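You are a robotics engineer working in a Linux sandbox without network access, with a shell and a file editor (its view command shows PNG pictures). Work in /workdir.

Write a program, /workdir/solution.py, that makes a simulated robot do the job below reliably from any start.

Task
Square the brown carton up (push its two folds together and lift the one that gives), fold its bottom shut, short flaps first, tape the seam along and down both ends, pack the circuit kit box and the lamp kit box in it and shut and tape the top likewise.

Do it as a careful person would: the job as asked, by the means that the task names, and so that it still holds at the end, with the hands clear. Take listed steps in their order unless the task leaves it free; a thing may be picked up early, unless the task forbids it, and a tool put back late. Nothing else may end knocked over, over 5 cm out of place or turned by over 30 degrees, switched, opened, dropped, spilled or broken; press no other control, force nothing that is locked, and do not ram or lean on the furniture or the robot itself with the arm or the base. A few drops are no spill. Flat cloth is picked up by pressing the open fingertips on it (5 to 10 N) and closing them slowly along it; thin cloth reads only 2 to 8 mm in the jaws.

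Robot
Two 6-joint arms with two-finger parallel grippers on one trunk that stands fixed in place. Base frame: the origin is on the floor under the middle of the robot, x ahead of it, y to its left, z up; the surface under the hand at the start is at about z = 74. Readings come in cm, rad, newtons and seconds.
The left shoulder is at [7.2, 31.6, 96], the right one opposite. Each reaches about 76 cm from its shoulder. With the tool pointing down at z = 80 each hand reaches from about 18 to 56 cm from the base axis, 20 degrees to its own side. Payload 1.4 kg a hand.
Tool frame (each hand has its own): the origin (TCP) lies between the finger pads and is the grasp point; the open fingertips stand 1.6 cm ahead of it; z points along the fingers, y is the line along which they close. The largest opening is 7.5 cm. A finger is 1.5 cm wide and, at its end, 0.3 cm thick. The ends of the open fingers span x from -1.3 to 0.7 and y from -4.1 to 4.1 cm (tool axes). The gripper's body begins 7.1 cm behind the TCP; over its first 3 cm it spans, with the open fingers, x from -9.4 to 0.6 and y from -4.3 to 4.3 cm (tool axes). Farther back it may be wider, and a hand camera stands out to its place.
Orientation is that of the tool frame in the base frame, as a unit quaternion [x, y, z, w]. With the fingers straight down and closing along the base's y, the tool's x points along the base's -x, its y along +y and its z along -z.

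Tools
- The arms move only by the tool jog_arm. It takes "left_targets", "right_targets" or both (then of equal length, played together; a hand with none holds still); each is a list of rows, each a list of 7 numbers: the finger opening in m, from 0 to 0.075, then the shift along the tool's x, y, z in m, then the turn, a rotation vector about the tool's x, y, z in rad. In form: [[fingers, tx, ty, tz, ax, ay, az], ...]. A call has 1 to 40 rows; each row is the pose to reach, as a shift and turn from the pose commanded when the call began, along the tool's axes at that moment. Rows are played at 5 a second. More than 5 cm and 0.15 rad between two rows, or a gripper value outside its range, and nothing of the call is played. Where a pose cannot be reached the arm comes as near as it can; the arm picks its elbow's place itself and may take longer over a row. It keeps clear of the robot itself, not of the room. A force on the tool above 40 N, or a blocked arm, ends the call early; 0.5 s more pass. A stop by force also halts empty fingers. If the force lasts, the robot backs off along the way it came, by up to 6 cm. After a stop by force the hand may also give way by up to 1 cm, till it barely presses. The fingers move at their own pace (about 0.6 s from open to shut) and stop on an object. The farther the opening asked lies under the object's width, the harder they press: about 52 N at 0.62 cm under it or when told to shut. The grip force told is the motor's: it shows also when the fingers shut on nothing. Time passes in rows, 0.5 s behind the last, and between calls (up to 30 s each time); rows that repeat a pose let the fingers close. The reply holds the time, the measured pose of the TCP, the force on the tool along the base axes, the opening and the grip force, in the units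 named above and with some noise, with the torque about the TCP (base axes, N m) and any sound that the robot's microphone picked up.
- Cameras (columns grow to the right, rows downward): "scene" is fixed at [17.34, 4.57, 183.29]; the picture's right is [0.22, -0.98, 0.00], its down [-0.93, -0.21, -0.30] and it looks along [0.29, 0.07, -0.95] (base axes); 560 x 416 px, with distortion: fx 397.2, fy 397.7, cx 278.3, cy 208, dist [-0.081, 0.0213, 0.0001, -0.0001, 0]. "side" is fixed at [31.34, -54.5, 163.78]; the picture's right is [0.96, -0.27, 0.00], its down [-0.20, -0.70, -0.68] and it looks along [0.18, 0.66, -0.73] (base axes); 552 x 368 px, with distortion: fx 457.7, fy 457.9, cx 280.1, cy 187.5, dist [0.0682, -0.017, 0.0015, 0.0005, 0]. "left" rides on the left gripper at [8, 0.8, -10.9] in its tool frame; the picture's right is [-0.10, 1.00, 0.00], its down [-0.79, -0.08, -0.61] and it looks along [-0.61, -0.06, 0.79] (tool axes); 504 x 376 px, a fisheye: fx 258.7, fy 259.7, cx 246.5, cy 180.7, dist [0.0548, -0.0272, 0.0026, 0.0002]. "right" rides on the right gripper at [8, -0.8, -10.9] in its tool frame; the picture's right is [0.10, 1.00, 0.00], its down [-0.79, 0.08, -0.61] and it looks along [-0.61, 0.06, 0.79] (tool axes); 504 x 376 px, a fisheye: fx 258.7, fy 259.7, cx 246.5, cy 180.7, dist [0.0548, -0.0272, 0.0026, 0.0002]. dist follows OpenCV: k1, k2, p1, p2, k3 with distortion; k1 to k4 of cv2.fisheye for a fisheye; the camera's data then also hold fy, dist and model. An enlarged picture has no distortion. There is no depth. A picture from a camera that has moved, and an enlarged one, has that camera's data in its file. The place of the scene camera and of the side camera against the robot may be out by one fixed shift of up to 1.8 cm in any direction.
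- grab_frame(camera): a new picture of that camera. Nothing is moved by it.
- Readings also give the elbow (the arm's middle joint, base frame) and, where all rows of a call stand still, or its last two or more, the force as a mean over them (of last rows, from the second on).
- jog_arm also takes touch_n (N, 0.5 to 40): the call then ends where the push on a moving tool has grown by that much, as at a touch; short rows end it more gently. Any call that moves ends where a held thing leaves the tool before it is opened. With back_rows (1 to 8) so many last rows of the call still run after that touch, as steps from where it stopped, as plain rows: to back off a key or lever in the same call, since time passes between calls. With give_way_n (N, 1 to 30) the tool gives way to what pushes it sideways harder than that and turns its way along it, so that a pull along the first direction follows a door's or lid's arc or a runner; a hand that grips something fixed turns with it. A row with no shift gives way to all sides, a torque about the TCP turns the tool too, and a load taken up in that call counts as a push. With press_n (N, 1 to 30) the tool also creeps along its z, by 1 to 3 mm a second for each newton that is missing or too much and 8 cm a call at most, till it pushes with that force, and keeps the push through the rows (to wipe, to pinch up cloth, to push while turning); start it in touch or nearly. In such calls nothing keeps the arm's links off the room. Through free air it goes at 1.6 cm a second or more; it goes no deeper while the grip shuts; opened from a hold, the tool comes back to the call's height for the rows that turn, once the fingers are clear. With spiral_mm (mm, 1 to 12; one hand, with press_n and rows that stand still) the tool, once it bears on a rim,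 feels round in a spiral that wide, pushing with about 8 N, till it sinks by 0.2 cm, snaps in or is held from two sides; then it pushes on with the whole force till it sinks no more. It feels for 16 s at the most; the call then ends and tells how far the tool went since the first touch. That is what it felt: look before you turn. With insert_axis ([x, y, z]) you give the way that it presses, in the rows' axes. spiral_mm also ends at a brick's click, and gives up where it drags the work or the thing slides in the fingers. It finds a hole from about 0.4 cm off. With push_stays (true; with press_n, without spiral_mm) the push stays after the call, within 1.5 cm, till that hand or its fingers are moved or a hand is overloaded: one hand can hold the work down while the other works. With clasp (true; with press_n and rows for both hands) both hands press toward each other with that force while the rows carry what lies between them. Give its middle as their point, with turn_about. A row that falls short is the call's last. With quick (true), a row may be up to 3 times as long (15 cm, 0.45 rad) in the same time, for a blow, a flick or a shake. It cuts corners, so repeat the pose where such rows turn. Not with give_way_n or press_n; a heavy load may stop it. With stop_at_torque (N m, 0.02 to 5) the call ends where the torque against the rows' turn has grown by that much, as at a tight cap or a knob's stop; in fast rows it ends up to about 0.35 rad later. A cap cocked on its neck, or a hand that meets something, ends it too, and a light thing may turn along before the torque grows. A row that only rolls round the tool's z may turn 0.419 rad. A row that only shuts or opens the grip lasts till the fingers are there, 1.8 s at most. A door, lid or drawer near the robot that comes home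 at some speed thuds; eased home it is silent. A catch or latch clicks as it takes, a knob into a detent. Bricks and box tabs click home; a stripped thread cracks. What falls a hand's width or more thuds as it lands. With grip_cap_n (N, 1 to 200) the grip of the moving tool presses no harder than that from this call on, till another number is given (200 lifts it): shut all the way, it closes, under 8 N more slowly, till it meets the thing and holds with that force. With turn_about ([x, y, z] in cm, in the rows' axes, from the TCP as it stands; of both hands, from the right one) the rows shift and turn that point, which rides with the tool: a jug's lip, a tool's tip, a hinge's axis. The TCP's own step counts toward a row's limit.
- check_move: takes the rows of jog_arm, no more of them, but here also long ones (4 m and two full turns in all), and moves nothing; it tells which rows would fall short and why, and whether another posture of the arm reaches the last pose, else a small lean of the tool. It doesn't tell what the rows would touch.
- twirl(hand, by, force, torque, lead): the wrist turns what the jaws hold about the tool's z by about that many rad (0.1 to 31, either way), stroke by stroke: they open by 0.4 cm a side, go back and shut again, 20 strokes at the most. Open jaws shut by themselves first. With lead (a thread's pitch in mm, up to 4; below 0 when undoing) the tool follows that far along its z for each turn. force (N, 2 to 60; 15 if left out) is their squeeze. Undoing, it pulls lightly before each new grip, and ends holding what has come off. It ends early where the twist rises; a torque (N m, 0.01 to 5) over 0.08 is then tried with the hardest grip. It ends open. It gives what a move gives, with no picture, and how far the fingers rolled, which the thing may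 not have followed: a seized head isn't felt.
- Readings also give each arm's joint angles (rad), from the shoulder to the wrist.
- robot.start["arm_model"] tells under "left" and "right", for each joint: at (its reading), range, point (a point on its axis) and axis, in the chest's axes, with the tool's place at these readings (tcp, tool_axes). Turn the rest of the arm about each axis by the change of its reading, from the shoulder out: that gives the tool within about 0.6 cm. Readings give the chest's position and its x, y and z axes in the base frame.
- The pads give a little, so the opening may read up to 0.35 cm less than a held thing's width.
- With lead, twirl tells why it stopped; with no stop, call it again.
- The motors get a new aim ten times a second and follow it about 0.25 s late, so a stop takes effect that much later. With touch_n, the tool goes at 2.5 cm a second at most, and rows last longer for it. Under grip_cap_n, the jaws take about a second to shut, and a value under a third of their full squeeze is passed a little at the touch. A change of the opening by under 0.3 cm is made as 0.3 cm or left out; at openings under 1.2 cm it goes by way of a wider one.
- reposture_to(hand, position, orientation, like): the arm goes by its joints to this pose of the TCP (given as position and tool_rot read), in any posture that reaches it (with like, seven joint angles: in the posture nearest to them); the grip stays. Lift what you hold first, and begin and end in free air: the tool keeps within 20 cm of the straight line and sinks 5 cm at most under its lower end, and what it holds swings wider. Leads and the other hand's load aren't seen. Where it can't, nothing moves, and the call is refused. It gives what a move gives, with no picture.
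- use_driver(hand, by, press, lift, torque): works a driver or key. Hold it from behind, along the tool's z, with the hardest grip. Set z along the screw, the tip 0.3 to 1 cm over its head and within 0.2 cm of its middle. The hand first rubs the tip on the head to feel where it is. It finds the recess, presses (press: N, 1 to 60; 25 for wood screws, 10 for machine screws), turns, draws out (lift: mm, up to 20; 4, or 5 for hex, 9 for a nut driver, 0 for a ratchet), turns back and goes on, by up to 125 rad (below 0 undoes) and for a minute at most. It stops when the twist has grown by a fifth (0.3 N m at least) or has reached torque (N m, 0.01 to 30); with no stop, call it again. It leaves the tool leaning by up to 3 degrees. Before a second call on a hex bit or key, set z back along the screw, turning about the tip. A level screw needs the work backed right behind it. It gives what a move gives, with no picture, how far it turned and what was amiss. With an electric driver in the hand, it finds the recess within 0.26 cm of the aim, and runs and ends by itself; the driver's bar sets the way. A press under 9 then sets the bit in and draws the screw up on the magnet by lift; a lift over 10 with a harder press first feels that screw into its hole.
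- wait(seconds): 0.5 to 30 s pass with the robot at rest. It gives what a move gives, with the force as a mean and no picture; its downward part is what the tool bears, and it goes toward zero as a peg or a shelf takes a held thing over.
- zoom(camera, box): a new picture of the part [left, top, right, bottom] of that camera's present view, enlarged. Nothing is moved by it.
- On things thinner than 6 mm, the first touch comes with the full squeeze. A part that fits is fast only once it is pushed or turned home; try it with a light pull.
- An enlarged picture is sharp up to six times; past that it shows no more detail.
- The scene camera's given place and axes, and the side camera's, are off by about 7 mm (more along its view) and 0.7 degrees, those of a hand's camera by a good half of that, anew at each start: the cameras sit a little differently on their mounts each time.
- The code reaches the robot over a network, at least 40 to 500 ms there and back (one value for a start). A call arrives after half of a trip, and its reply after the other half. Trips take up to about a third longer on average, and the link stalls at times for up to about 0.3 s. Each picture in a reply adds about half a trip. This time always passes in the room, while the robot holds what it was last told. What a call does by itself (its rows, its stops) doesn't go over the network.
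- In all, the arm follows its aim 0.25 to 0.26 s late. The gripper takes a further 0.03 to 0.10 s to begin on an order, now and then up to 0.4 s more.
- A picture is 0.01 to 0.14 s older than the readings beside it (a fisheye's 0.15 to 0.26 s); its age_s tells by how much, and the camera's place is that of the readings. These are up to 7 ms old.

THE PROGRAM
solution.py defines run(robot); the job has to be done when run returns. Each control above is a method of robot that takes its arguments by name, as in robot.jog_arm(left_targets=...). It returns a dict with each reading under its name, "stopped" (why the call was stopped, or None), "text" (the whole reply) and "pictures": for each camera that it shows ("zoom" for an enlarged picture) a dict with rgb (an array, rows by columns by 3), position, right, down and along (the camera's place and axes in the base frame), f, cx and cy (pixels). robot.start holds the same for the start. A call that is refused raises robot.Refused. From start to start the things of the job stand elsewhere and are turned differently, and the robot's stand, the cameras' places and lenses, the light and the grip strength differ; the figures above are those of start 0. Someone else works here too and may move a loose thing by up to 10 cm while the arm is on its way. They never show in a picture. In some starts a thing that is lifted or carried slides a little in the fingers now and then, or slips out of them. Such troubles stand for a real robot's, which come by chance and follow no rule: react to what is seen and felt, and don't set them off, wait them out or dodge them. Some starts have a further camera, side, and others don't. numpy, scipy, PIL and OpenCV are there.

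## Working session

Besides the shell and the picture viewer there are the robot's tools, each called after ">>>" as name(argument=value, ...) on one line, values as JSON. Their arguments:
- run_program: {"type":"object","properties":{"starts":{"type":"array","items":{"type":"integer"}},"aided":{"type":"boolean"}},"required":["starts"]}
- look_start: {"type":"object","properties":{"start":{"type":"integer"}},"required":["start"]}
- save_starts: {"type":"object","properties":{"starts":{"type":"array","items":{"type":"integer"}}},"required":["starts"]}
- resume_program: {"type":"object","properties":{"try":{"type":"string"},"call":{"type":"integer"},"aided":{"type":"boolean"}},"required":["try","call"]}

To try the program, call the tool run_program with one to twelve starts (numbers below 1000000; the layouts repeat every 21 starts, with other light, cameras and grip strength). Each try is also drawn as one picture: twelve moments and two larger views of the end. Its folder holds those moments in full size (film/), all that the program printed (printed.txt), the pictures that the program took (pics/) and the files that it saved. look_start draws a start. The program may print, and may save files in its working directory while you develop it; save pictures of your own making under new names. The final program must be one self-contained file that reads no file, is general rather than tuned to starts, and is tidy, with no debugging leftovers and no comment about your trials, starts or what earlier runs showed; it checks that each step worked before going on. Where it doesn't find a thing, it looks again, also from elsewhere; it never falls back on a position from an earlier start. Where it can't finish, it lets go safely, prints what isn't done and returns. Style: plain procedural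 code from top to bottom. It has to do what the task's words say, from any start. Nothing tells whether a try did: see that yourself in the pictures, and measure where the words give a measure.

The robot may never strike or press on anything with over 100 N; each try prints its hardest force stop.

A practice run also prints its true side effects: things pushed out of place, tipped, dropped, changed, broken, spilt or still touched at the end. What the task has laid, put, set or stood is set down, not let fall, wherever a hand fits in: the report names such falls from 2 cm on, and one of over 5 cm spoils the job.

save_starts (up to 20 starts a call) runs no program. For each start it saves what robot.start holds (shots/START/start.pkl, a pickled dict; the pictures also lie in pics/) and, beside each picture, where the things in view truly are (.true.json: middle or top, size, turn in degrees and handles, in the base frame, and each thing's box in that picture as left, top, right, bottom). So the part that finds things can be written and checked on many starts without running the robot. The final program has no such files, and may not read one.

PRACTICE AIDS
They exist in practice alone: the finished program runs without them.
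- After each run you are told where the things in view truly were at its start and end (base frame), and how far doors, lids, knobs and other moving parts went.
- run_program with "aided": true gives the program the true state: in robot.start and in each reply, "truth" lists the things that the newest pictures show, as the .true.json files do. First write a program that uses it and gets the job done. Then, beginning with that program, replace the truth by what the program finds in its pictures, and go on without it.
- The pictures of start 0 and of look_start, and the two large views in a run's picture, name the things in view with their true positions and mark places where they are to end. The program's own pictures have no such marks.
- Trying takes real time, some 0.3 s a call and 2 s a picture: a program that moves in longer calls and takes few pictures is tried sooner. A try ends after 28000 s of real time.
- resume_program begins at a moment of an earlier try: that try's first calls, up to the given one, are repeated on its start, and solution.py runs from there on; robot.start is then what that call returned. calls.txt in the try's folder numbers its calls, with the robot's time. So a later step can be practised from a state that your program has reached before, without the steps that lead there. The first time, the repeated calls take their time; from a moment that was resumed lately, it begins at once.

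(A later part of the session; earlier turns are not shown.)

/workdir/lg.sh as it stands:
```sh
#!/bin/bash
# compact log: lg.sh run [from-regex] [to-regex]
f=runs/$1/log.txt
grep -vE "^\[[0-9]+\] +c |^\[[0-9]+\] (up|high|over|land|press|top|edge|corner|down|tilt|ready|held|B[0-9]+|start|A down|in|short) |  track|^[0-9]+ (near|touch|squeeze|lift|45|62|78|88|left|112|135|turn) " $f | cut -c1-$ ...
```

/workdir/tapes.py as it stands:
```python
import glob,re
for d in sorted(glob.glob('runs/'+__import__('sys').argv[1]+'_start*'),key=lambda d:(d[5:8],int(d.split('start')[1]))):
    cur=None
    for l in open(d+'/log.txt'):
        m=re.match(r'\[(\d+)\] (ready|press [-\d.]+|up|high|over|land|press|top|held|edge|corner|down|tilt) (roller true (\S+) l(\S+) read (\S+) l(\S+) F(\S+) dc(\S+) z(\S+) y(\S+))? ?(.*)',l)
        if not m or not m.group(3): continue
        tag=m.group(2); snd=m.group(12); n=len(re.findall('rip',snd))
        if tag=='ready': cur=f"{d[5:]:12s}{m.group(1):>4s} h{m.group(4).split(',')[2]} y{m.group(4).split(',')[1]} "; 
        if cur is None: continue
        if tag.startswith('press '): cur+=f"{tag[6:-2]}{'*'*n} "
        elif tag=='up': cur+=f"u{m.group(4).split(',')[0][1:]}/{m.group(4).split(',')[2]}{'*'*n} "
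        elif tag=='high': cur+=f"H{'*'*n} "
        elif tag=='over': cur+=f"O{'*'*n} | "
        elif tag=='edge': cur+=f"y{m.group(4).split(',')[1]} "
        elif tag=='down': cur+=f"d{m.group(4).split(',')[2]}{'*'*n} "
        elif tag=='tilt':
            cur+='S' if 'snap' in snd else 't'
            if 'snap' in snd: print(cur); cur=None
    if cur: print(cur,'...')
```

```bash
cd /workdir && W=140 ./lg.sh 107_start60 | grep -vE "^[0-9]+ table|locate|confirm|^resync|  inside|heard snap" | sed -n '8,110p'; python3 tapes.py 107 | cut -c1-200
```

```text
square at 41.8,0.1,-120.2 -> 41.8,0.1,-120.2 margin 7
square at 41.9,0.5,-119.0 -> 41.9,0.5,-119.0 margin 9
[157] end c 47.1,12.0,81.8 y-119 t0 wall 80 80 b(lrfb) 1 0 0 -0 t(lrfb) 0 -0 1 0
tube 48.0,13.3,-120.1,79.4 0.10,0.11,0.49,0.68 1.0
!! [161] left margin 19.5 clear 0.1 [  9.  68.  59.  56. -41.   3.]
!! [162] left margin 22.0 clear 0.1 [  8.  67.  62.  54. -41.   2.]
!! [163] left margin -8.6 clear 0.4 [ 14.  81.  14.  93. -40.  10.]
!! [165] right margin -17.6 clear 11.1 [ 52.  75.  13.  69. -21.  80.]
[166] STOP stopped in row 3 (right hand): the force on the tool passed its limit at 40 N (the readings are from after the stop); the command
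!! [168] right margin -16.6 clear 11.2 [ 52.  75.  13.  70. -21.  79.]
[170] end c 47.5,12.6,81.8 y-123 t0 wall - 92 b(lrfb) 1 - 0 -0 t(lrfb) - - - -
tube 49.0,14.6,-123.5,81.5 0.13,0.13,0.58,0.72 0.92
!! [172] left margin -4.5 clear 3.3 [ 11.  88.  14.  86. -40.  10.]
!! [173] left margin -4.5 clear 1.7 [ 11.  88.  14.  86. -40.  10.]
!! [176] left margin -24.4 clear 1.9 [ 14.  82.  14.  95. -40.  15.]
!! [177] right margin -8.5 clear 12.6 [ 51.  71.  13.  75. -22.  83.]
!! [178] right margin -28.2 clear 10.9 [ 52.  76.  13.  70. -22.  83.]
[179] STOP stopped in row 10 (right hand): the force on the tool passed its limit at 44 N (the readings are from after the stop); the comman
[181] STOP stopped in row 3 (right hand): the force on the tool passed its limit at 48 N (the readings are from after the stop); the command
!! [182] right margin -21.0 clear 11.3 [ 52.  73.  13.  73. -22.  83.]
[184] end c 46.1,11.0,81.8 y-124 t0 wall - 93 b(lrfb) 1 0 0 -0 t(lrfb) - - - -
tube 47.5,12.9,-124.5,82.4 0.12,0.13,0.55,0.73 0.89
!! [190] left margin -16.8 clear 1.6 [ 13.  82.  14.  95. -40.  14.]
!! [192] right margin -17.6 clear 11.0 [ 52.  75.  13.  72. -22.  84.]
[193] STOP stopped in row 3 (right hand): the force on the tool passed its limit at 40 N (the readings are from after the stop); the command
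!! [195] right margin -16.5 clear 11.2 [ 52.  75.  13.  72. -22.  84.]
[197] end c 46.9,12.0,81.8 y-128 t0 wall - 93 b(lrfb) 1 0 0 -0 t(lrfb) - - - -
tube 47.2,12.2,-128.6,90.5 0.28,0.37,0.61,1.77 0.89
==== [199] stand it bottom up
fold at 42.0,10.0,-95.0 margin 12.0
[202] at flap R 37.4,14.6,88.8 e0.2,-0.4,-0.5/1 F1,8,-2 g4.0 
[203] pinch R 37.5,14.9,94.8 e0.3,-0.1,-0.5/1 F1,0,-4 g0.3 
[205] turned R 49.2,5.3,97.8 e-0.1,-0.0,0.0/0 F-10,-5,-4 g0.3 
==== [208] fold the bottom shut
flaps 41.3,10.3,-94.6,0.0,0.6 0.09,0.09,0.58,0.99,1.63 0.95
[220] pinched L 41.1,16.2,93.0 e-0.5,-0.7,-0.1/3 F2,1,-1 g0.0 R 47.2,3.5,93.3 e0.4,-0.1,0.3/2 F4,4,2 g0.3 
tape at 38.4,-6.5,-164.0,54.0 margin 12.0
[227] swung R 34.1,-13.3,93.0 e-0.1,0.0,0.1/0 F1,-2,5 g0.2 
flaps 38.6,-5.8,-166.7,27.0,2.7 0.10,0.10,0.96,10.00,5.50 0.93
[233] A half L 33.6,3.3,89.6 e0.1,0.4,-0.4/3 F-2,5,2 g7.0 R 37.6,-13.1,96.0 e0.7,0.1,0.3/2 F2,-4,6 g5.9 
flaps 39.2,-5.6,-164.7,48.7,51.0 0.07,0.11,0.71,8.39,7.56 0.86
==== [249] tape the bottom
gun pitch 60 margin 10.4
[257] gripped R 49.3,-24.9,77.0 e0.1,-0.0,0.1/1 F3,0,5 g2.2 
  handle 0.3,0.3,-0.9,0.0,0.0,0.0 0.02
  handle -0.1,0.0,0.0,0.0,-0.3,-1.7 0.02
  handle 0.1,0.0,0.0,0.0,0.3,-1.6 0.02
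  handle -0.1,0.0,0.0,0.0,0.6,-0.9 0.01
[272]  L 34.5,-6.0,92.3 e-0.4,0.5,-1.1/2 F0,-1,23 g4.8 
  handle -0.1,0.0,0.0,0.0,0.0,0.1 0.01
  handle 0.1,0.0,0.0,0.0,-0.4,-0.6 0.02
  handle 0.5,0.0,0.0,0.0,-0.0,-0.9 0.02
  handle -0.0,0.0,0.0,0.0,0.4,-0.8 0.02
  handle 0.1,0.0,0.0,0.0,-1.6,-1.5 0.02
  handle 0.1,0.0,0.0,0.0,-0.4,-1.9 0.03
  handle -0.0,0.0,0.0,0.0,0.4,-1.7 0.03
[301]  L 40.8,-1.7,91.7 e-0.7,0.2,-1.2/2 F-0,4,20 g0.0 
  handle -0.1,0.0,0.0,0.0,1.3,-1.0 0.02
  handle -0.0,0.0,0.0,0.0,0.6,-1.6 0.03
flaps 39.6,-5.6,-164.0,90.0,90.0 0.08,0.09,0.62,10.00,10.00 0.93
  tape r 0.23,0.23,0.20,0.22,0.22,0.22,0.21,0.21,0.23,0.20,0.21 b 0.55,0.52,0.54,0.53,0.55,0.52,0.52,0.53,0.48,0.49,0.50
  tape r 0.22,0.21,0.20,0.21,0.20 b 0.57,0.54,0.51,0.49,0.47
==== [329] pack the kit boxes
[330] strayed tape gun 472
flaps 41.2,-5.2,-160.7,1.5,-0.1 0.07,0.10,0.66,1.18,1.97 0.95
fold at 39.0,-4.0,-95.0 margin 12.0
slide (-1, 60) margin 12
flaps 39.5,-3.9,-95.0,0.6,0.4 0.08,0.10,0.57,1.10,1.70 0.92
pack circuit kit box left 78 margin 12 [('l', 88, 5), ('l', 78, 12), ('l', 68, 12), ('r', 88, 12), ('r', 78, 12), ('r', 68, 12)]
[368] gripped L 43.4,36.7,77.7 e0.1,-0.1,-0.2/0 F0,1,2 g4.7 
carry 10 margin 12
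[377] let go L 42.9,-6.6,78.3 e0.1,0.1,-0.1/1 F-4,3,4 g6.2 
flaps 40.4,-3.8,-96.6,0.4,0.3 0.08,0.09,0.58,1.13,1.85 0.91
flaps 40.4,-3.8,-96.6,0.4,0.4 0.08,0.10,0.57,1.11,1.70 0.95
pack lamp kit box left 78 margin 12 [('l', 78, 12), ('l', 68, 12), ('r', 88, 12), ('r', 78, 12), ('r', 68, 12)]
[393] gripped L 49.1,52.2,77.8 e-0.0,0.0,-0.1/0 F-7,-4,1 g4.7 
carry 10 margin 12
[402] let go L 36.9,-5.7,78.3 e-0.3,0.2,-0.0/1 F1,-2,11 g6.1 
[403] ** lamp kit box moved 1.3,-0.3,0.0 tilt 0
flaps 40.1,-3.7,-95.4,0.4,0.2 0.08,0.09,0.56,1.10,1.84 0.94
fold at 40.1,-3.7,-95.4 margin 10.7
==== [409] fold the top shut
flaps 40.1,-3.7,-95.3,0.4,0.3 0.08,0.10,0.56,1.11,1.71 0.89
[421] pinched L 39.9,2.4,85.9 e-0.5,-0.6,-0.2/2 F2,-0,-1 g0.0 R 45.7,-10.4,86.0 e0.2,0.0,0.0/0 F0,-2,4 g0.3 
tape at 39.2,-5.9,-156.0,42.0 margin 10.3
[428] swung R 35.9,-13.4,85.7 e-0.1,-0.1,-0.1/0 F0,-1,0 g0.3 
flaps 39.3,-6.0,-158.0,27.0,4.0 0.08,0.10,0.74,10.00,6.87 0.89
[434] A half L 32.9,1.8,82.9 e-0.1,0.1,-0.0/0 F-3,4,3 g7.0 R 38.7,-13.6,88.5 e0.0,-0.0,-0.1/1 F1,-4,5 g5.8 
flaps 39.3,-6.4,-157.6,52.1,51.6 0.07,0.09,0.71,6.61,6.95 0.91
==== [450] tape the top
gun pitch 42 margin 12.0
[458] gripped R 50.2,-24.5,77.0 e0.1,0.0,0.1/0 F2,-0,3 g2.2 
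  handle -0.2,0.4,-2.4,0.0,0.0,0.0 0.84
  handle 0.1,0.0,0.0,0.0,-3.9,-3.2 0.03
  handle 0.0,0.0,0.0,0.0,1.8,-2.8 0.03
  handle -0.1,0.0,0.0,0.0,0.9,-2.4 0.01
[471] SHORT left 6 of 7 n: row 6 (row 6: the arm would meet the robot's body; short by 0.6 cm and 0.017 rad)
!! resync refused
[474]  L 34.9,-7.6,85.4 e-0.2,0.3,-0.9/1 F1,-1,22 g4.8 
  handle -0.0,0.0,0.0,0.0,-0.9,-1.3 0.01
  handle -0.1,0.0,0.0,0.0,-1.3,-1.7 0.01
  handle 0.1,0.0,0.0,0.0,-0.1,-2.0 0.02
  handle 0.1,0.0,0.0,0.0,0.9,-1.8 0.04
107_start52  249 h-4.0 y0.1 4 7 9* u12.5/-2.8 u12.5/-1.4* u10.8/1.2* H O | y0.3 -4 -7* d-3.7 d-5.0* tS
107_start52  467 h-3.7 y0.3 4 7* u12.5/-2.8 u12.6/-1.5* u11.8/0.3* H O | y1.1 -4 -7* d-3.6* d-4.9* tS
107_start53  310 h-3.5 y-0.9 4 7* u12.5/-2.3 u12.5/-0.9* u7.5/1.2* H O | y-0.9 -4 -7* d-2.3* d-4.1* tS
107_start55  156 h-3.5 y-0.1 4* u12.5/-3.0* u12.5/-1.8* u12.6/-0.6 H* O | y0.1 -4 -7* d-3.2* d-4.9* tS
107_start55  353 h-3.8 y-0.1 4 7* u12.6/-3.0 u12.8/-1.7* u11.8/0.2* H O | y0.2 -4 -7* d-3.5 d-5.1* tS
107_start56  169 h-3.6 y-1.0 4 7 9 11* u12.5/-2.7 u12.4/-1.7* u12.3/0.3* H O | y-0.4 -4 -7 -9* d-2.6* d-3.8 tS
107_start56  428 h-2.8 y-1.4 4* u12.5/-3.0 u12.6/-1.7* u12.1/0.5* H O | y-0.6 -4 -7 -9 -11 -13 d-1.9 d-1.9 ttS
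107_start56  526 h-4.3 y-0.5 4 7* u12.5/-3.6* u12.5/-2.4 u12.5/-1.1* H* O | y-0.2 -4 -7* d-3.7 d-5.0* tS
107_start58  178 h-3.4 y0.9 4 7* u12.4/-2.3 u12.7/-1.1* u8.3/1.3* H O | y0.3 -4 -7* d-4.3* d-5.6 tS
107_start58  449 h-4.3 y0.6 4 7 9 11 13 u12.6/-3.2* u12.7/-2.0* u12.2/0.1* H O | y0.6 -4* d-4.2 d-5.9** tS
107_start59  157 h-3.9 y-0.0 4 7* u12.5/-2.5 u12.6/-1.4* u8.8/1.2* H O | y-0.5 -4 -7* d-3.3 d-4.7* tS
107_start60  272 h-3.5 y-0.5 4* u12.6/-3.1* u12.7/-1.4* u12.6/-0.6 H* O | y-1.0 -4 -7* d-4.0 d-5.5* tS
107_start60  657 h-3.2 y-1.9 4 7 9 11 13 u12.6/-2.0* u12.6/-1.0 u5.2/0.9* H O | y-1.6 -4 -7 -9 -11 -13 d-3.6 d-4.7 tS
107_start60  747 h-3.3 y0.5 4* u12.6/-2.7 u12.7/-1.6* u11.6/0.4* H O | y0.1 -4 -7* d-3.4 d-4.9* tS
```

```bash
cd /workdir && sed -n '/^146 squeeze/,/^tube/p' runs/107_start60/log.txt | cut -c1-120; sed -n '/tape the top/,$p' runs/107_start60/log.txt | grep -vE "handle|locate|confirm|^resync|  track" | cut -c1-130 | head -90
```

```text
146 squeeze L -18.98,-0.75,-0.05 R 17.53,-1.99,1.27 d 36.55 F -25,1,16 28,-2,2
[146]  c 42.4,1.5,75.0 y-118 t1 wall 2 2 b(lrfb) 0 0 0 0 t(lrfb) 0 0 0 0
147 lift L -18.98,-0.75,-0.05 R 17.35,-2.13,3.37 d 36.51 F -25,-0,17 24,0,-5
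[147]  c 42.4,1.6,76.0 y-119 t4 wall 2 2 b(lrfb) 0 0 0 0 t(lrfb) 0 0 0 0
148 lift L -18.90,-0.75,-0.07 R 15.04,-2.20,8.26 d 34.98 F -23,0,15 21,0,8
[148]  c 42.9,2.7,78.8 y-119 t0 wall 36 36 b(lrfb) 0 0 0 0 t(lrfb) 0 -0 0 0
149 45 L -18.19,-1.45,0.20 R 9.34,-1.85,11.37 F -11,-0,4 9,-1,2
[149]  c 43.9,4.6,81.3 y-116 t0 wall 68 68 b(lrfb) 0 0 0 0 t(lrfb) 0 -0 0 0
150 62 L -17.90,-1.86,0.21 R 6.64,-2.06,13.53 F -2,-2,2 8,-1,0
[150]  c 44.3,6.1,82.6 y-116 t3 wall 81 81 b(lrfb) 0 0 0 0 t(lrfb) 0 -0 1 0
151 78 L -17.97,-1.85,0.20 R 3.94,-2.08,14.65 F -1,-0,1 8,-0,-1
[151]  c 45.1,7.5,83.1 y-116 t6 wall 91 91 b(lrfb) 0 0 0 0 t(lrfb) 0 -0 1 0
152 88 L -17.99,-1.83,0.18 R 2.99,-3.20,13.08 F -4,3,0 8,-1,1
[152]  c 44.8,8.1,81.8 y-118 t1 wall 102 102 b(lrfb) 0 0 0 0 t(lrfb) 0 -0 1 0
153 left L -45.54,-12.47,17.46 R 3.02,-3.29,13.06 F 5,-3,-3 6,-1,1
[153]  c 44.8,8.2,81.8 y-118 t0 wall 100 100 b(lrfb) 0 0 0 0 t(lrfb) 0 -0 1 0
154 112 L -45.49,-12.48,17.62 R -4.03,-3.04,12.70 F 6,-2,-2 9,-1,1
[154]  c 48.4,14.2,81.8 y-120 t0 wall 101 101 b(lrfb) 0 0 0 0 t(lrfb) 0 -0 1 0
155 135 L -45.49,-12.47,17.65 R -9.49,-2.98,9.50 F 3,-2,-1 9,-1,2
[155]  c 50.2,17.3,80.2 y-120 t0 wall 129 129 b(lrfb) 3 0 0 0 t(lrfb) 0 -0 1 0
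[157] end c 47.1,12.0,81.8 y-119 t0 wall 80 80 b(lrfb) 1 0 0 -0 t(lrfb) 0 -0 1 0
tube 48.0,13.3,-120.1,79.4 0.10,0.11,0.49,0.68 1.0
==== [450] tape the top
gun pitch 42 margin 12.0
[458] gripped R 50.2,-24.5,77.0 e0.1,0.0,0.1/0 F2,-0,3 g2.2 
[466] held L 35.2,-7.9,85.9 e0.1,0.0,-0.4/0 F-2,2,10 g4.8 
[471] SHORT left 6 of 7 n: row 6 (row 6: the arm would meet the robot's body; short by 0.6 cm and 0.017 rad)
!! resync refused
[474] ready roller true -13.2,-1.2,-3.5 l16 read -13.2,-0.1,-4.0 l16 F-4,1,-2 dc0.1,0.2 z79.2 y24 
[474]  L 34.9,-7.6,85.4 e-0.2,0.3,-0.9/1 F1,-1,22 g4.8 
[475] press 4.0 roller true -12.7,-1.1,-4.1 l17 read -12.1,-0.1,-4.4 l16 F0,-2,-7 dc0.1,0.2 z79.2 y24 
[476] press 7.0 roller true -12.7,-1.0,-3.9 l17 read -12.0,0.1,-4.3 l16 F-4,-2,-8 dc0.1,0.2 z79.2 y24 rip
[477] up roller true -12.7,-0.8,-2.7 l18 read -11.8,-0.0,-3.0 l17 F-8,-1,-7 dc0.1,0.2 z79.2 y24 
[478] up roller true -12.7,-0.6,-1.5 l20 read -11.7,0.1,-1.8 l19 F-16,1,-3 dc0.1,0.2 z79.2 y24 rip
[479] up roller true -11.6,-2.1,0.6 l23 read -10.6,-1.2,0.1 l21 F-11,1,1 dc0.1,0.2 z79.2 y24 rip
[482] high roller true -12.1,-1.7,3.2 l25 read -11.9,-0.1,2.9 l24 F-8,2,-2 dc0.0,0.2 z79.2 y24 
[485] over roller true -10.2,-1.5,3.0 l28 read -9.7,0.6,2.6 l27 F-9,2,-1 dc0.0,0.2 z79.2 y24 
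[486] land roller true -9.3,-1.1,0.9 l27 read -8.8,1.1,0.4 l26 F-4,1,4 dc0.0,0.2 z79.2 y24 rip
[487] press roller true -9.3,-1.5,0.9 l31 read -8.8,0.5,0.4 l30 F-5,2,4 dc0.0,0.2 z79.2 y24 
[492] top roller true -3.0,-2.0,0.9 l36 read -2.6,-0.1,0.4 l35 F-4,1,3 dc0.0,0.2 z79.2 y24 
[495] heard snap
[495] top roller true 1.5,-1.7,0.9 l43 read 1.9,-0.0,0.4 l42 F-4,-0,3 dc0.0,0.1 z79.2 y24 snap
[498] top roller true 6.5,-1.8,0.9 l46 read 7.0,0.1,0.5 l45 F-4,-0,2 dc0.0,0.1 z79.2 y24 
[504] held roller true 6.7,-1.9,0.9 l46 read 7.1,0.1,0.4 l45 F-2,2,2 dc0.1,0.2 z79.2 y23 
[504]  L 39.9,-2.0,84.5 e-1.2,0.6,-1.3/3 F-9,11,30 g0.0 
[505] edge roller true 9.7,-1.7,1.0 l48 read 10.1,0.3,0.5 l47 F-2,-0,2 dc0.0,0.3 z79.2 y23 
[511] corner roller true 12.5,-2.2,2.0 l51 read 12.9,-0.4,1.6 l50 F1,0,-6 dc0.0,0.3 z79.2 y23 
[513] corner roller true 12.6,-2.1,-2.1 l50 read 12.9,-0.0,-2.3 l50 F1,-0,-1 dc0.0,0.3 z79.2 y23 
[514] press -4.0 roller true 12.5,-2.1,-2.5 l50 read 12.7,-0.1,-2.7 l50 F4,2,-2 dc0.0,0.3 z79.2 y23 
[515] press -7.0 roller true 12.5,-1.9,-2.8 l50 read 12.4,0.2,-2.7 l50 F4,-5,-7 dc-0.0,0.4 z79.2 y23 
[516] press -9.0 roller true 12.4,-1.9,-2.7 l50 read 12.2,0.3,-2.5 l51 F5,1,-8 dc-0.1,0.4 z79.2 y23 
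[517] press -11.0 roller true 12.6,-2.3,-2.8 l49 read 12.1,0.1,-2.4 l51 F9,-2,-7 dc-0.1,0.4 z79.2 y23 
[518] press -13.0 roller true 12.4,-2.3,-2.4 l50 read 11.8,0.2,-2.2 l52 F7,4,-3 dc-0.4,0.6 z79.2 y23 
[519] down roller true 12.5,-2.5,-3.9 l49 read 11.8,-0.2,-3.7 l50 F8,4,-1 dc-0.4,0.6 z79.2 y23 
[520] down roller true 12.4,-2.9,-4.7 l48 read 11.8,-0.6,-4.5 l50 F9,0,0 dc-0.4,0.6 z79.2 y23 
[521] tilt roller true 12.6,-2.9,-5.1 l44 read 11.8,-0.5,-5.0 l45 F8,-2,-6 dc-0.4,0.6 z79.2 y23 
[522] tilt roller true 12.6,-2.7,-5.0 l38 read 12.0,-0.4,-5.0 l39 F10,-2,-6 dc-0.4,0.6 z79.2 y23 
[523] tilt roller true 13.0,-2.8,-5.0 l33 read 12.1,-0.2,-5.1 l35 F13,-2,-5 dc-0.4,0.6 z79.2 y23 
[524] tilt roller true 13.3,-2.7,-4.9 l28 read 12.3,-0.1,-5.0 l30 F12,-4,-7 dc-0.4,0.6 z79.2 y23 
flaps 39.8,-6.6,-156.4,90.0,90.0 0.06,0.08,0.55,10.00,10.00 1.0
[538]  c 39.8,-6.8,79.2 y25 t90 wall - 90 b(lrfb) - - - - t(lrfb) 90 - - 90
  tape r 0.22,0.21,-0.01,-0.01,-0.01,-0.01,0.00,-0.01,-0.02,-0.02,-0.00 b 0.53,0.50,-0.03,-0.01,-0.02,-0.01,-0.03,-0.02,-0.00,-0.0
[540] strayed tape gun 58
gun pitch 39 margin 10.2
[548] gripped R 50.5,-24.8,76.9 e-0.0,-0.1,-0.0/0 F-1,2,2 g2.2 
[556] held L 35.7,-8.2,85.9 e0.1,-0.1,-0.4/1 F0,-3,11 g4.8 
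[562] ready roller true -13.2,-2.3,-2.9 l17 read -13.5,0.1,-4.0 l17 F8,-3,-6 dc0.0,0.2 z79.2 y25 
[562]  L 35.5,-7.8,85.2 e-0.1,0.3,-1.1/1 F-1,0,24 g4.8 
[563] press 4.0 roller true -12.7,-2.3,-3.6 l17 read -12.5,-0.2,-4.5 l17 F-15,2,-2 dc0.0,0.2 z79.2 y25 
[564] press 7.0 roller true -12.5,-1.9,-2.9 l17 read -12.2,-0.2,-3.9 l17 F-17,3,-3 dc0.0,0.2 z79.2 y25 
[565] press 9.0 roller true -12.7,-2.0,-2.9 l18 read -12.1,-0.3,-3.9 l17 F-10,0,-5 dc0.0,0.2 z79.2 y25 
[566] press 11.0 roller true -12.7,-1.7,-2.9 l19 read -11.7,-0.2,-4.0 l16 F-17,1,-3 dc0.0,0.2 z79.2 y25 
[567] press 13.0 roller true -12.6,-1.6,-2.7 l20 read -11.0,-0.1,-3.9 l16 F-2,-2,-7 dc0.0,0.2 z79.2 y25 
[568] up roller true -12.6,-1.5,-1.6 l21 read -11.0,-0.0,-2.7 l17 F-5,-2,-7 dc0.0,0.2 z79.2 y25 
[569] up roller true -11.6,-2.9,0.6 l22 read -9.9,-1.6,-0.7 l18 F-11,2,2 dc0.0,0.2 z79.2 y25 
[570] up roller true -3.5,-4.5,0.8 l9 read -2.9,-3.0,-0.1 l7 F-9,4,0 dc0.0,0.2 z79.2 y25 
[573] high roller true -11.8,-2.3,4.2 l26 read -11.7,-0.2,3.2 l25 F-8,2,-3 dc0.0,0.2 z79.2 y25 
[576] over roller true -9.9,-1.9,3.6 l29 read -9.9,0.3,2.6 l28 F-9,3,-2 dc0.0,0.2 z79.2 y25 
[577] land roller true -8.5,-0.9,0.9 l27 read -8.3,1.4,-0.3 l25 F-6,2,3 dc0.0,0.2 z79.2 y25 rip
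[578] press roller true -8.7,-1.8,0.9 l30 read -8.6,0.4,-0.2 l29 F-6,2,3 dc0.0,0.2 z79.2 y25 
[583] top roller true -2.8,-2.4,1.0 l37 read -2.6,-0.1,-0.1 l36 F-4,1,1 dc0.0,0.2 z79.2 y25 
[586] heard snap
[586] top roller true 2.0,-2.3,0.9 l43 read 2.0,-0.0,-0.0 l42 F-4,1,2 dc0.0,0.1 z79.2 y25 snap
[589] top roller true 6.8,-1.8,0.9 l46 read 6.7,0.5,0.0 l46 F-3,2,1 dc0.0,0.2 z79.2 y25 
[595] held roller true 6.9,-1.9,0.8 l46 read 6.8,0.5,0.0 l45 F-3,1,0 dc0.0,0.3 z79.2 y25 
[595]  L 40.5,-1.9,84.4 e-1.0,0.8,-1.4/3 F-7,8,25 g0.0 
[596] edge roller true 10.0,-2.1,0.9 l48 read 9.9,0.4,0.1 l47 F-3,2,0 dc0.0,0.3 z79.2 y25 
[605] corner roller true 13.4,-2.5,1.9 l50 read 13.3,-0.1,1.1 l49 F1,-0,-5 dc0.1,0.2 z79.2 y25 
[607] corner roller true 12.9,-2.0,-1.9 l51 read 12.9,0.2,-2.7 l50 F1,1,-2 dc0.1,0.2 z79.2 y25 
[608] press -4.0 roller true 12.4,-1.9,-2.0 l51 read 12.3,0.2,-2.7 l51 F3,-0,-3 dc0.1,0.3 z79.2 y25 
[609] press -7.0 roller true 12.6,-2.0,-2.2 l50 read 12.2,0.3,-2.6 l51 F6,-2,-5 dc0.1,0.3 z79.2 y25 
[610] press -9.0 roller true 12.4,-2.1,-2.0 l50 read 12.1,0.0,-2.4 l51 F5,4,-3 dc0.0,0.3 z79.2 y25 
[611] press -11.0 roller true 12.4,-2.2,-2.1 l50 read 12.0,0.1,-2.4 l51 F6,1,-4 dc0.0,0.3 z79.2 y25 
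[612] press -13.0 roller true 12.5,-2.5,-2.0 l50 read 11.6,-0.0,-2.2 l51 F6,1,-7 dc-0.2,0.4 z79.2 y25 
[613] down roller true 12.4,-3.1,-3.1 l50 read 11.6,-0.6,-3.3 l51 F8,0,-1 dc-0.2,0.4 z79.2 y25 
[614] down roller true 12.4,-3.3,-4.4 l48 read 11.6,-0.7,-4.6 l50 F10,-1,-2 dc-0.2,0.4 z79.2 y25 
[615] tilt roller true 12.5,-3.1,-4.6 l44 read 11.6,-0.5,-4.9 l45 F9,-3,-7 dc-0.2,0.4 z79.2 y25 
[616] tilt roller true 12.9,-3.1,-4.6 l38 read 11.8,-0.3,-5.0 l39 F10,-3,-5 dc-0.2,0.4 z79.2 y25 
[617] tilt roller true 12.9,-3.0,-4.5 l33 read 12.1,-0.2,-5.1 l35 F9,-1,-5 dc-0.2,0.4 z79.2 y25 
[618] tilt roller true 13.2,-2.9,-4.4 l28 read 12.3,-0.1,-5.1 l29 F12,-4,-5 dc-0.3,0.4 z79.2 y25 
[627] SHORT right 1 of 4 an: row 1 (row 1: the arm can't take that pose from this posture; short by 0.0 cm and 0.052 rad)
flaps 40.1,-6.7,-155.9,90.0,90.0 0.07,0.08,0.57,10.00,10.00 1.0
[632]  c 40.1,-6.8,79.2 y25 t90 wall - 90 b(lrfb) - - - - t(lrfb) 90 - - 90
  tape r 0.22,0.21,-0.01,-0.01,-0.02,-0.01,-0.00,-0.00,-0.01,-0.00,-0.00 b 0.53,0.50,-0.01,-0.01,-0.01,-0.01,-0.02,-0.01,-0.03,-0.
[634] strayed tape gun 61
gun pitch 39 margin 8.0
[642] gripped R 50.3,-25.3,77.0 e-0.1,-0.0,0.1/0 F-6,0,5 g2.2 
[650] held L 36.1,-8.3,85.8 e0.1,-0.1,-0.5/1 F0,-0,11 g4.8 
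[657] ready roller true -13.0,-1.9,-3.2 l16 read -13.6,-0.1,-3.9 l17 F-8,2,-2 dc0.0,0.2 z79.2 y25 
[657]  L 35.8,-8.2,85.1 e-0.1,0.1,-1.2/1 F1,-1,24 g4.8 
[658] press 4.0 roller true -12.7,-1.9,-3.4 l18 read -12.5,-0.2,-4.1 l17 F-14,2,-2 dc0.0,0.2 z79.2 y25 
[659] press 7.0 roller true -12.7,-1.8,-2.9 l18 read -12.2,-0.3,-3.8 l17 F-6,-0,-5 dc0.0,0.2 z79.2 y25 
```

```bash
cd /workdir && cat src/tape.py
```

```text
# ---------------------------------------------------------------- taping

GUN = "tape gun"
GUN_PLANE = frame(2.9 * UP)
GUN_WEIGHT = 4.4
HANDLE = np.array([np.add(corner, 0.43 * unit(way)) for corner in itertools.product((-29.02, -19), (2.83, 4.37), (-1.27, 1.27))
                   for way in itertools.product((-1, 0, 1), repeat=3) if any(way)])


def gun_grasp(pitch):
    return frame([-19, 3.6, 0], tool(0, pitch))


def gun_at(W, s, h, lean):
    """The gun with its roller at a place by the seam and its handle leaning toward the robot."""
    return W @ frame([s, 0, h], rot("y", lean) @ [[0, -1, 0], [0, 0, 1], [-1, 0, 0]])


def rolling(W, s, h, lean, along=0.0, up=0.0):
    return gun_at(W, s, h, lean) @ STATE["grasp"], None, W[:3, :3] @ [along, 0, up], inv(STATE["grasp"])[:3, 3]


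def roller(W):
    return at(inv(W) @ ARM["right"]["pose"], inv(STATE["grasp"])[:3, 3])


def on_tape(W, h, press=0.0):
    """The left fingertips beside the far half of the seam."""
    return W @ tip([-4, -2, h], tool(121, 42, -90)), 0, -press * UP


def taking_ease(W, grasp):
    """How easily the right hand takes the gun up from beside the carton, and puts it back, with a grasp."""
    poses = [placed(*place, z) @ grasp for place in (PLACE[GUN], STATE.get("home", PLACE[GUN])) for z in (2.9, 6, 10)]
    carton = (W @ frame(-8 * UP), np.array([11.2, 7.7, 10]))
    return min(min(margin("right", T) + 2, 5 * clear("right", T, 5, [carton]) + 2, 6 * from_beam("right", T) - 2) for T in poses)


def gun_ease(W, pitch, least=-np.inf):
    """How easily the right hand, holding the gun at that pitch, takes it up and follows the seam."""
    grasp, worst = gun_grasp(pitch), 12.0
    for s, h, lean, push in ((-13.4, -4.2, 17, 0), (13.2, 1.2, 50, 4), (13, -2.5, 50, 2), (12.5, -5, 48, 0), (-12.5, -4.2, 17, 11)):
        T = gun_at(W, s, h, lean) @ grasp
        worst = min(worst, margin("right", T))
        if worst > least:
            sent = chain("right", reading_for("right", T)[0] + lead("right", T, push * W[:3, 0], inv(grasp)[:3, 3]))[2]
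            worst = min(worst, margin("right", sent) + 3, 5 * clear("right", sent, 2.2, [(BEAM[0], BEAM[1] + 1.3)]))
        if worst <= least:
            return worst
    return min(worst, taking_ease(W, grasp))


def taping_place():
    """Where the carton is best shut and taped: the seam has to lie at the right reach and slant for the right arm."""
    others = obstacles("carton")

    def score(option, least):
        W = deck(option[:3])
        worst = min(3 * room(rim(W @ frame([-2, 0, 0]), 9.2, 5)), standing_room(option[:3], others) + 2)
        if worst > least:
            worst = min(worst, gun_ease(W, option[3], least))
        if worst > least:
            worst = min(worst, 2 + ease("left", [on_wall(W, 0)[0], poke(W, -25)[0], poke(W, 88)[0], across(W, 7, 7)[0], across(W, 0, 5)[0], on_tape(W, 4)[0]], 3, others, least - 2))
        if worst > least:
            worst = min(worst, ease("right", [in_corner(W, 6, 0, 54, 0, 0.3)[0], astride(W, 0)[0], astride(W, 90)[0]], 3, others, least))
        return worst

    options = []
    for reach, bearing, slant, pitch in itertools.product(range(38, 47), range(4, 54, 4), range(-32, -7, 4), range(36, 73, 6)):
        x, y, _ = BASE["right"] + rot("z", bearing)[:, 0] * reach
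        options.append((abs(bearing - 30) / 16 + abs(reach - 41) / 4 + abs(slant + 20) / 16 + abs(pitch - 56) / 30, (x, y, bearing + slant - 180, pitch)))
    option, worst = choose(options, score)
    print("tape at", f1(option), "margin", round(worst, 1)) #D
    return np.array(option[:3]), worst


def gun_pitch():
    """The best pitch at which to hold the gun, and its ease."""
    return choose([(abs(pitch - 56) / 20, pitch) for pitch in range(33, 76, 3)], lambda pitch, least: gun_ease(deck(), pitch, least))


def hold_shut():
    """Bring the left fingertips down on both long flaps and press them flat."""
    W = deck()
    travel(left=across(W, 8, 7.5)[:2])
    move(left=across(W, 6, 7.5), hold=1, learn=["left"])
    move(left=[across(W, 3.8, 7.5), across(W, 2.2, 5.6, 8), across(W, 0.2, 4.8, 14)], step=0.8, hold=2)
    settle("left", rounds=1)
    show("held", "l") #D
    set_carton(STATE["top"], 90, 90, 90)
    track()


def fit_handle(points, axes):
    """The shift and turn about the grasp point, along some of their six axes, that lay the handle's points on the red
    that the right hand's camera sees; none if nothing does."""
    if DRY: return np.zeros(6) #D
    picture, grasp = look("right"), STATE["grasp"]
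    picture["eye"] = grasp @ picture["seat"] @ MOUNT["right"]
    red = likeness(picture, "red")[30:350:2, 300:900:2] > 0
    steps = np.diag([0.2, 0.2, 0.2, 0.02, 0.02, 0.02])[axes]

    def misfit(v):
        seen = project(picture, at(twist(v @ steps), points - grasp[:3, 3]) + grasp[:3, 3])
        mask = cv2.fillConvexPoly(np.zeros(red.shape, np.uint8), cv2.convexHull((8 * (seen - [300, 30])).astype(np.int32)), 1, shift=4)
        return np.sum(mask != red) / max(red.sum(), 500) + 0.0004 * v[1:] @ v[1:]

    first = min(np.outer(np.arange(-12, 20), np.eye(len(axes))[0]), key=misfit)
    best = minimize(misfit, first, method="Nelder-Mead", options={"initial_simplex": first + np.eye(len(axes) + 1, len(axes)), "xatol": 0.05})
    print("  handle", f1(best.x @ steps * [1, 1, 1, 57.3, 57.3, 57.3]), round(best.fun, 2)) #D
    return best.x @ steps * (best.fun < 0.2)


def follow_gun():
    """Allow for the gun's having turned or slid between the pads; tell by how many degrees it has just turned."""
    slip, pivot = fit_handle(STATE["handle"], [4, 0, 5]) * [1, 0, 0, 0, 1, 0], frame(STATE["grasp"][:3, 3])
    STATE["grasp"] = pivot @ inv(twist(slip)) @ inv(pivot) @ STATE["grasp"]
    ARM["right"]["held"]["grasp"] = GUN_PLANE @ STATE["grasp"]
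    return np.degrees(abs(slip[4]))


def take_gun():
    """Take the gun up and bring it beside the carton's far end; if it turns in the fingers on the way, take it anew."""
    for _ in range(6):
        find(GUN)
        pitch, worst = gun_pitch()
        print("gun pitch", pitch, "margin", round(worst, 1)) #D
        expect(worst > -8, "the tape gun lies out of reach")
        STATE["grasp"] = gun_grasp(pitch)
        if take("right", GUN, GUN_PLANE @ STATE["grasp"], 5, 2.2, 200):
            STATE.setdefault("home", PLACE[GUN])
            STATE["handle"] = HANDLE + fit_handle(HANDLE, [2, 0, 1])[:3]
            ARM["right"]["load"] = (GUN_WEIGHT, at(inv(STATE["grasp"]), [-11.5, 4.5, 0]))
            move(right=raised("right", ARM["right"]["aim"], 12), step=1.5, hold=1, fresh=True)
            move(right=swing("right", ARM["right"]["aim"], aside("right", rolling(deck(), -14.5, 3, 30)[0], -18)), hold=1)
            if follow_gun() < 5:
                return
            put_back("right", STATE["home"])
    raise Stuck("the tape gun could not be taken up")


def roll_to(*way, learn=("right",)):
    return move(right=rolling(deck(), *way), step=0.5, turn=0.05, hold=1, learn=learn)


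def track():
    """Follow the carton, which may slide a little under the hands, and the gun, which may slide in the fingers."""
    place = locate([look_at("carton")], SHAPES["carton"], PLACE["carton"])
    print("  track", None if place is None else f1(place - PLACE["carton"])) #D
    if place is not None:
        PLACE["carton"] = place
    if (ARM["right"].get("held") or {}).get("name") == GUN:
        follow_gun()


def reach_past(*way):
    """Draw the roller on, against the pull of the tape, until it has come as far along the seam as it should."""
    for _ in range(4):
        roll_to(*way)
        track()
        if roller(deck())[0] > way[0] - 0.5:
            break


def stick(s, h, lean, up):
    """Press the roller on a wall, harder and harder, until the tape is heard to take; gives the push that did it."""
    heard = len(STATE["heard"])
    for push in -np.sign(s) * np.array([4, 7, 9, 11, 13]):
        roll_to(s, h, lean, push, up)
        glook(f"press {push}") #D
        if "rip" in STATE["heard"][heard:]:
            break
    return np.sign(push) * np.clip(abs(push) + 2, 10, 13)


def land():
    """Take the roller over the far edge and set it on the flaps, so far in that it cannot catch on that edge."""
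    for s in (-9.7, -9.1, -8.5):
        reach_past(s, 2.6, 27)
        glook("over") #D
        roll_to(s + 0.3, 1.2, 28, 0, -10, learn=())
        glook("land") #D
        if roller(deck())[0] > -10.3:
            roll_to(-8, 1.2, 28, 0, -10)
            glook("press", "side") #D
            if roller(deck())[0] > -9.9:
                return
        roll_to(-12, 3, 27, learn=())
    raise Stuck("the roller did not come over the edge")


def tape():
    """Lay one strip up the far wall, along the seam and down the near wall, and cut it; tell whether the tape was heard
    to run on the far wall, which no camera sees."""
    W = deck()
    R = W[:3, :3]
    move(right=swing("right", ARM["right"]["aim"], rolling(W, -14.5, 3, 30)[0], 3) + [rolling(W, -14.5, -2, 22)], hold=1)
    follow_gun()
    move(left=(ARM["left"]["aim"], None, -33 * UP), right=rolling(W, -13.6, -4, 17), step=0.5, hold=1, learn=["right"])
    settle("right", rounds=2, within=0.3)
    glook("ready"); show("", "l") #D
    heard = len(STATE["heard"])
    push = stick(-12.4, -4, 17, 0)
    for h, lean in ((-2.8, 18), (-1.6, 20), (-0.4, 23)):
        roll_to(-12.4, h, lean, push, 2, learn=())
        glook("up") #D
    track()
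    roll_to(-12.4, 3, 25, learn=())
    glook("high") #D
    on_far_wall = STATE["heard"][heard:].count("rip") >= 2
    land()
    move(left=[shifted("left", R @ [0.5, -2, 3.5]), shifted("left", R @ [-1, -13, 8])], fresh=True)
    move(left=swing("left", ARM["left"]["aim"], frame(R @ [3, -16, 8]) @ on_tape(deck(), 0)[0], 3))
    for s, lean in ((-3, 36), (2, 42), (7, 45)):
        track()
        roll_to(s, 1.2, lean, 0, -10)
        glook("top") #D
    track()
    move(left=[on_tape(deck(), 4), on_tape(deck(), 1)], hold=1)
    move(left=on_tape(deck(), 0, 24), step=0.6, hold=1, learn=["left"])
    track()
    glook("held"); show("", "l") #D
    roll_to(10.3, 1.2, 47, 0, -8)
    glook("edge") #D
    reach_past(13.2, 1.2, 49)
    glook("corner") #D
    roll_to(13, -1, 50)
    roll_to(12.9, -2.5, 50)
    glook("corner") #D
    push = stick(12.4, -2.5, 50.5, -1)
    for h, lean in ((-3.8, 50), (-5, 49)):
        roll_to(12.4, h, lean, push, -2)
        glook("down") #D
    heard = len(STATE["heard"])
    for lean in (45, 40, 35, 30):
        roll_to(12.4, -5, lean, -8)
        glook("tilt") #D
        if "snap" in STATE["heard"][heard:]:
            break
    follow_gun()
    W = deck()
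    above = rolling(W, 12, 5, 46)[0]
    move(right=[rolling(W, 14, -4, 42), rolling(W, 13.5, 2, 46), above], step=1, fresh=True)
    move(right=swing("right", above, aside("right", above, -25), 3))
    move(left=[shifted("left", 4 * UP), shifted("left", R @ [0, -14, 8])], fresh=True)
    return on_far_wall or DRY


def tape_seen(picture, line):
    """For each point of a line in the seam's plane, whether it is more orange there than the card to either side."""
    if DRY: return [1] #D

    def colours(offsets):
        points = at(deck(), [[(s, y, h) for y in offsets] for s, h in line])
        return cv2.remap(chroma(picture), project(picture, points).astype(np.float32), None, cv2.INTER_LINEAR)

    card = np.median(colours(np.r_[-6:-4.4:0.25, 4.5:6.1:0.25]), axis=1)
    more = np.array([np.mean(colours(side * np.linspace(0.4, 1, 7)), axis=1) - card for side in (-1, 1)])
    print("  tape r", f1(more[..., 0].min(0), 2), "b", f1((-more[..., 1]).min(0), 2)) #D
    return ((more[..., 0] > 0.045) | (more[..., 1] < -0.18)).all(0)


def well_taped():
    """Look at the seam, and with the left hand at the near wall; tell whether the tape runs all along and down them."""
    park(*HANDS)
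    see_flaps(90, (90, 90), (46, 46))
    if np.mean(tape_seen(look_at("carton"), [(s, 0) for s in np.linspace(-10, 10, 11)])) < 0.8:
        return False
    set_carton(STATE["top"], 90, 90, 90)
    for view in (frame([16, -7, 3], tool(140, 40, -60)), frame([18, -4, 5], tool(150, 48, -50))):
        travel(left=(raised("left", deck() @ view, 1), 0))
        seen = np.mean(tape_seen(look("left"), [(11.2, h) for h in (-1, -1.6, -2.2, -2.8, -3.4)])) > 0.7
        if seen:
            break
    park("left")
    return seen
```

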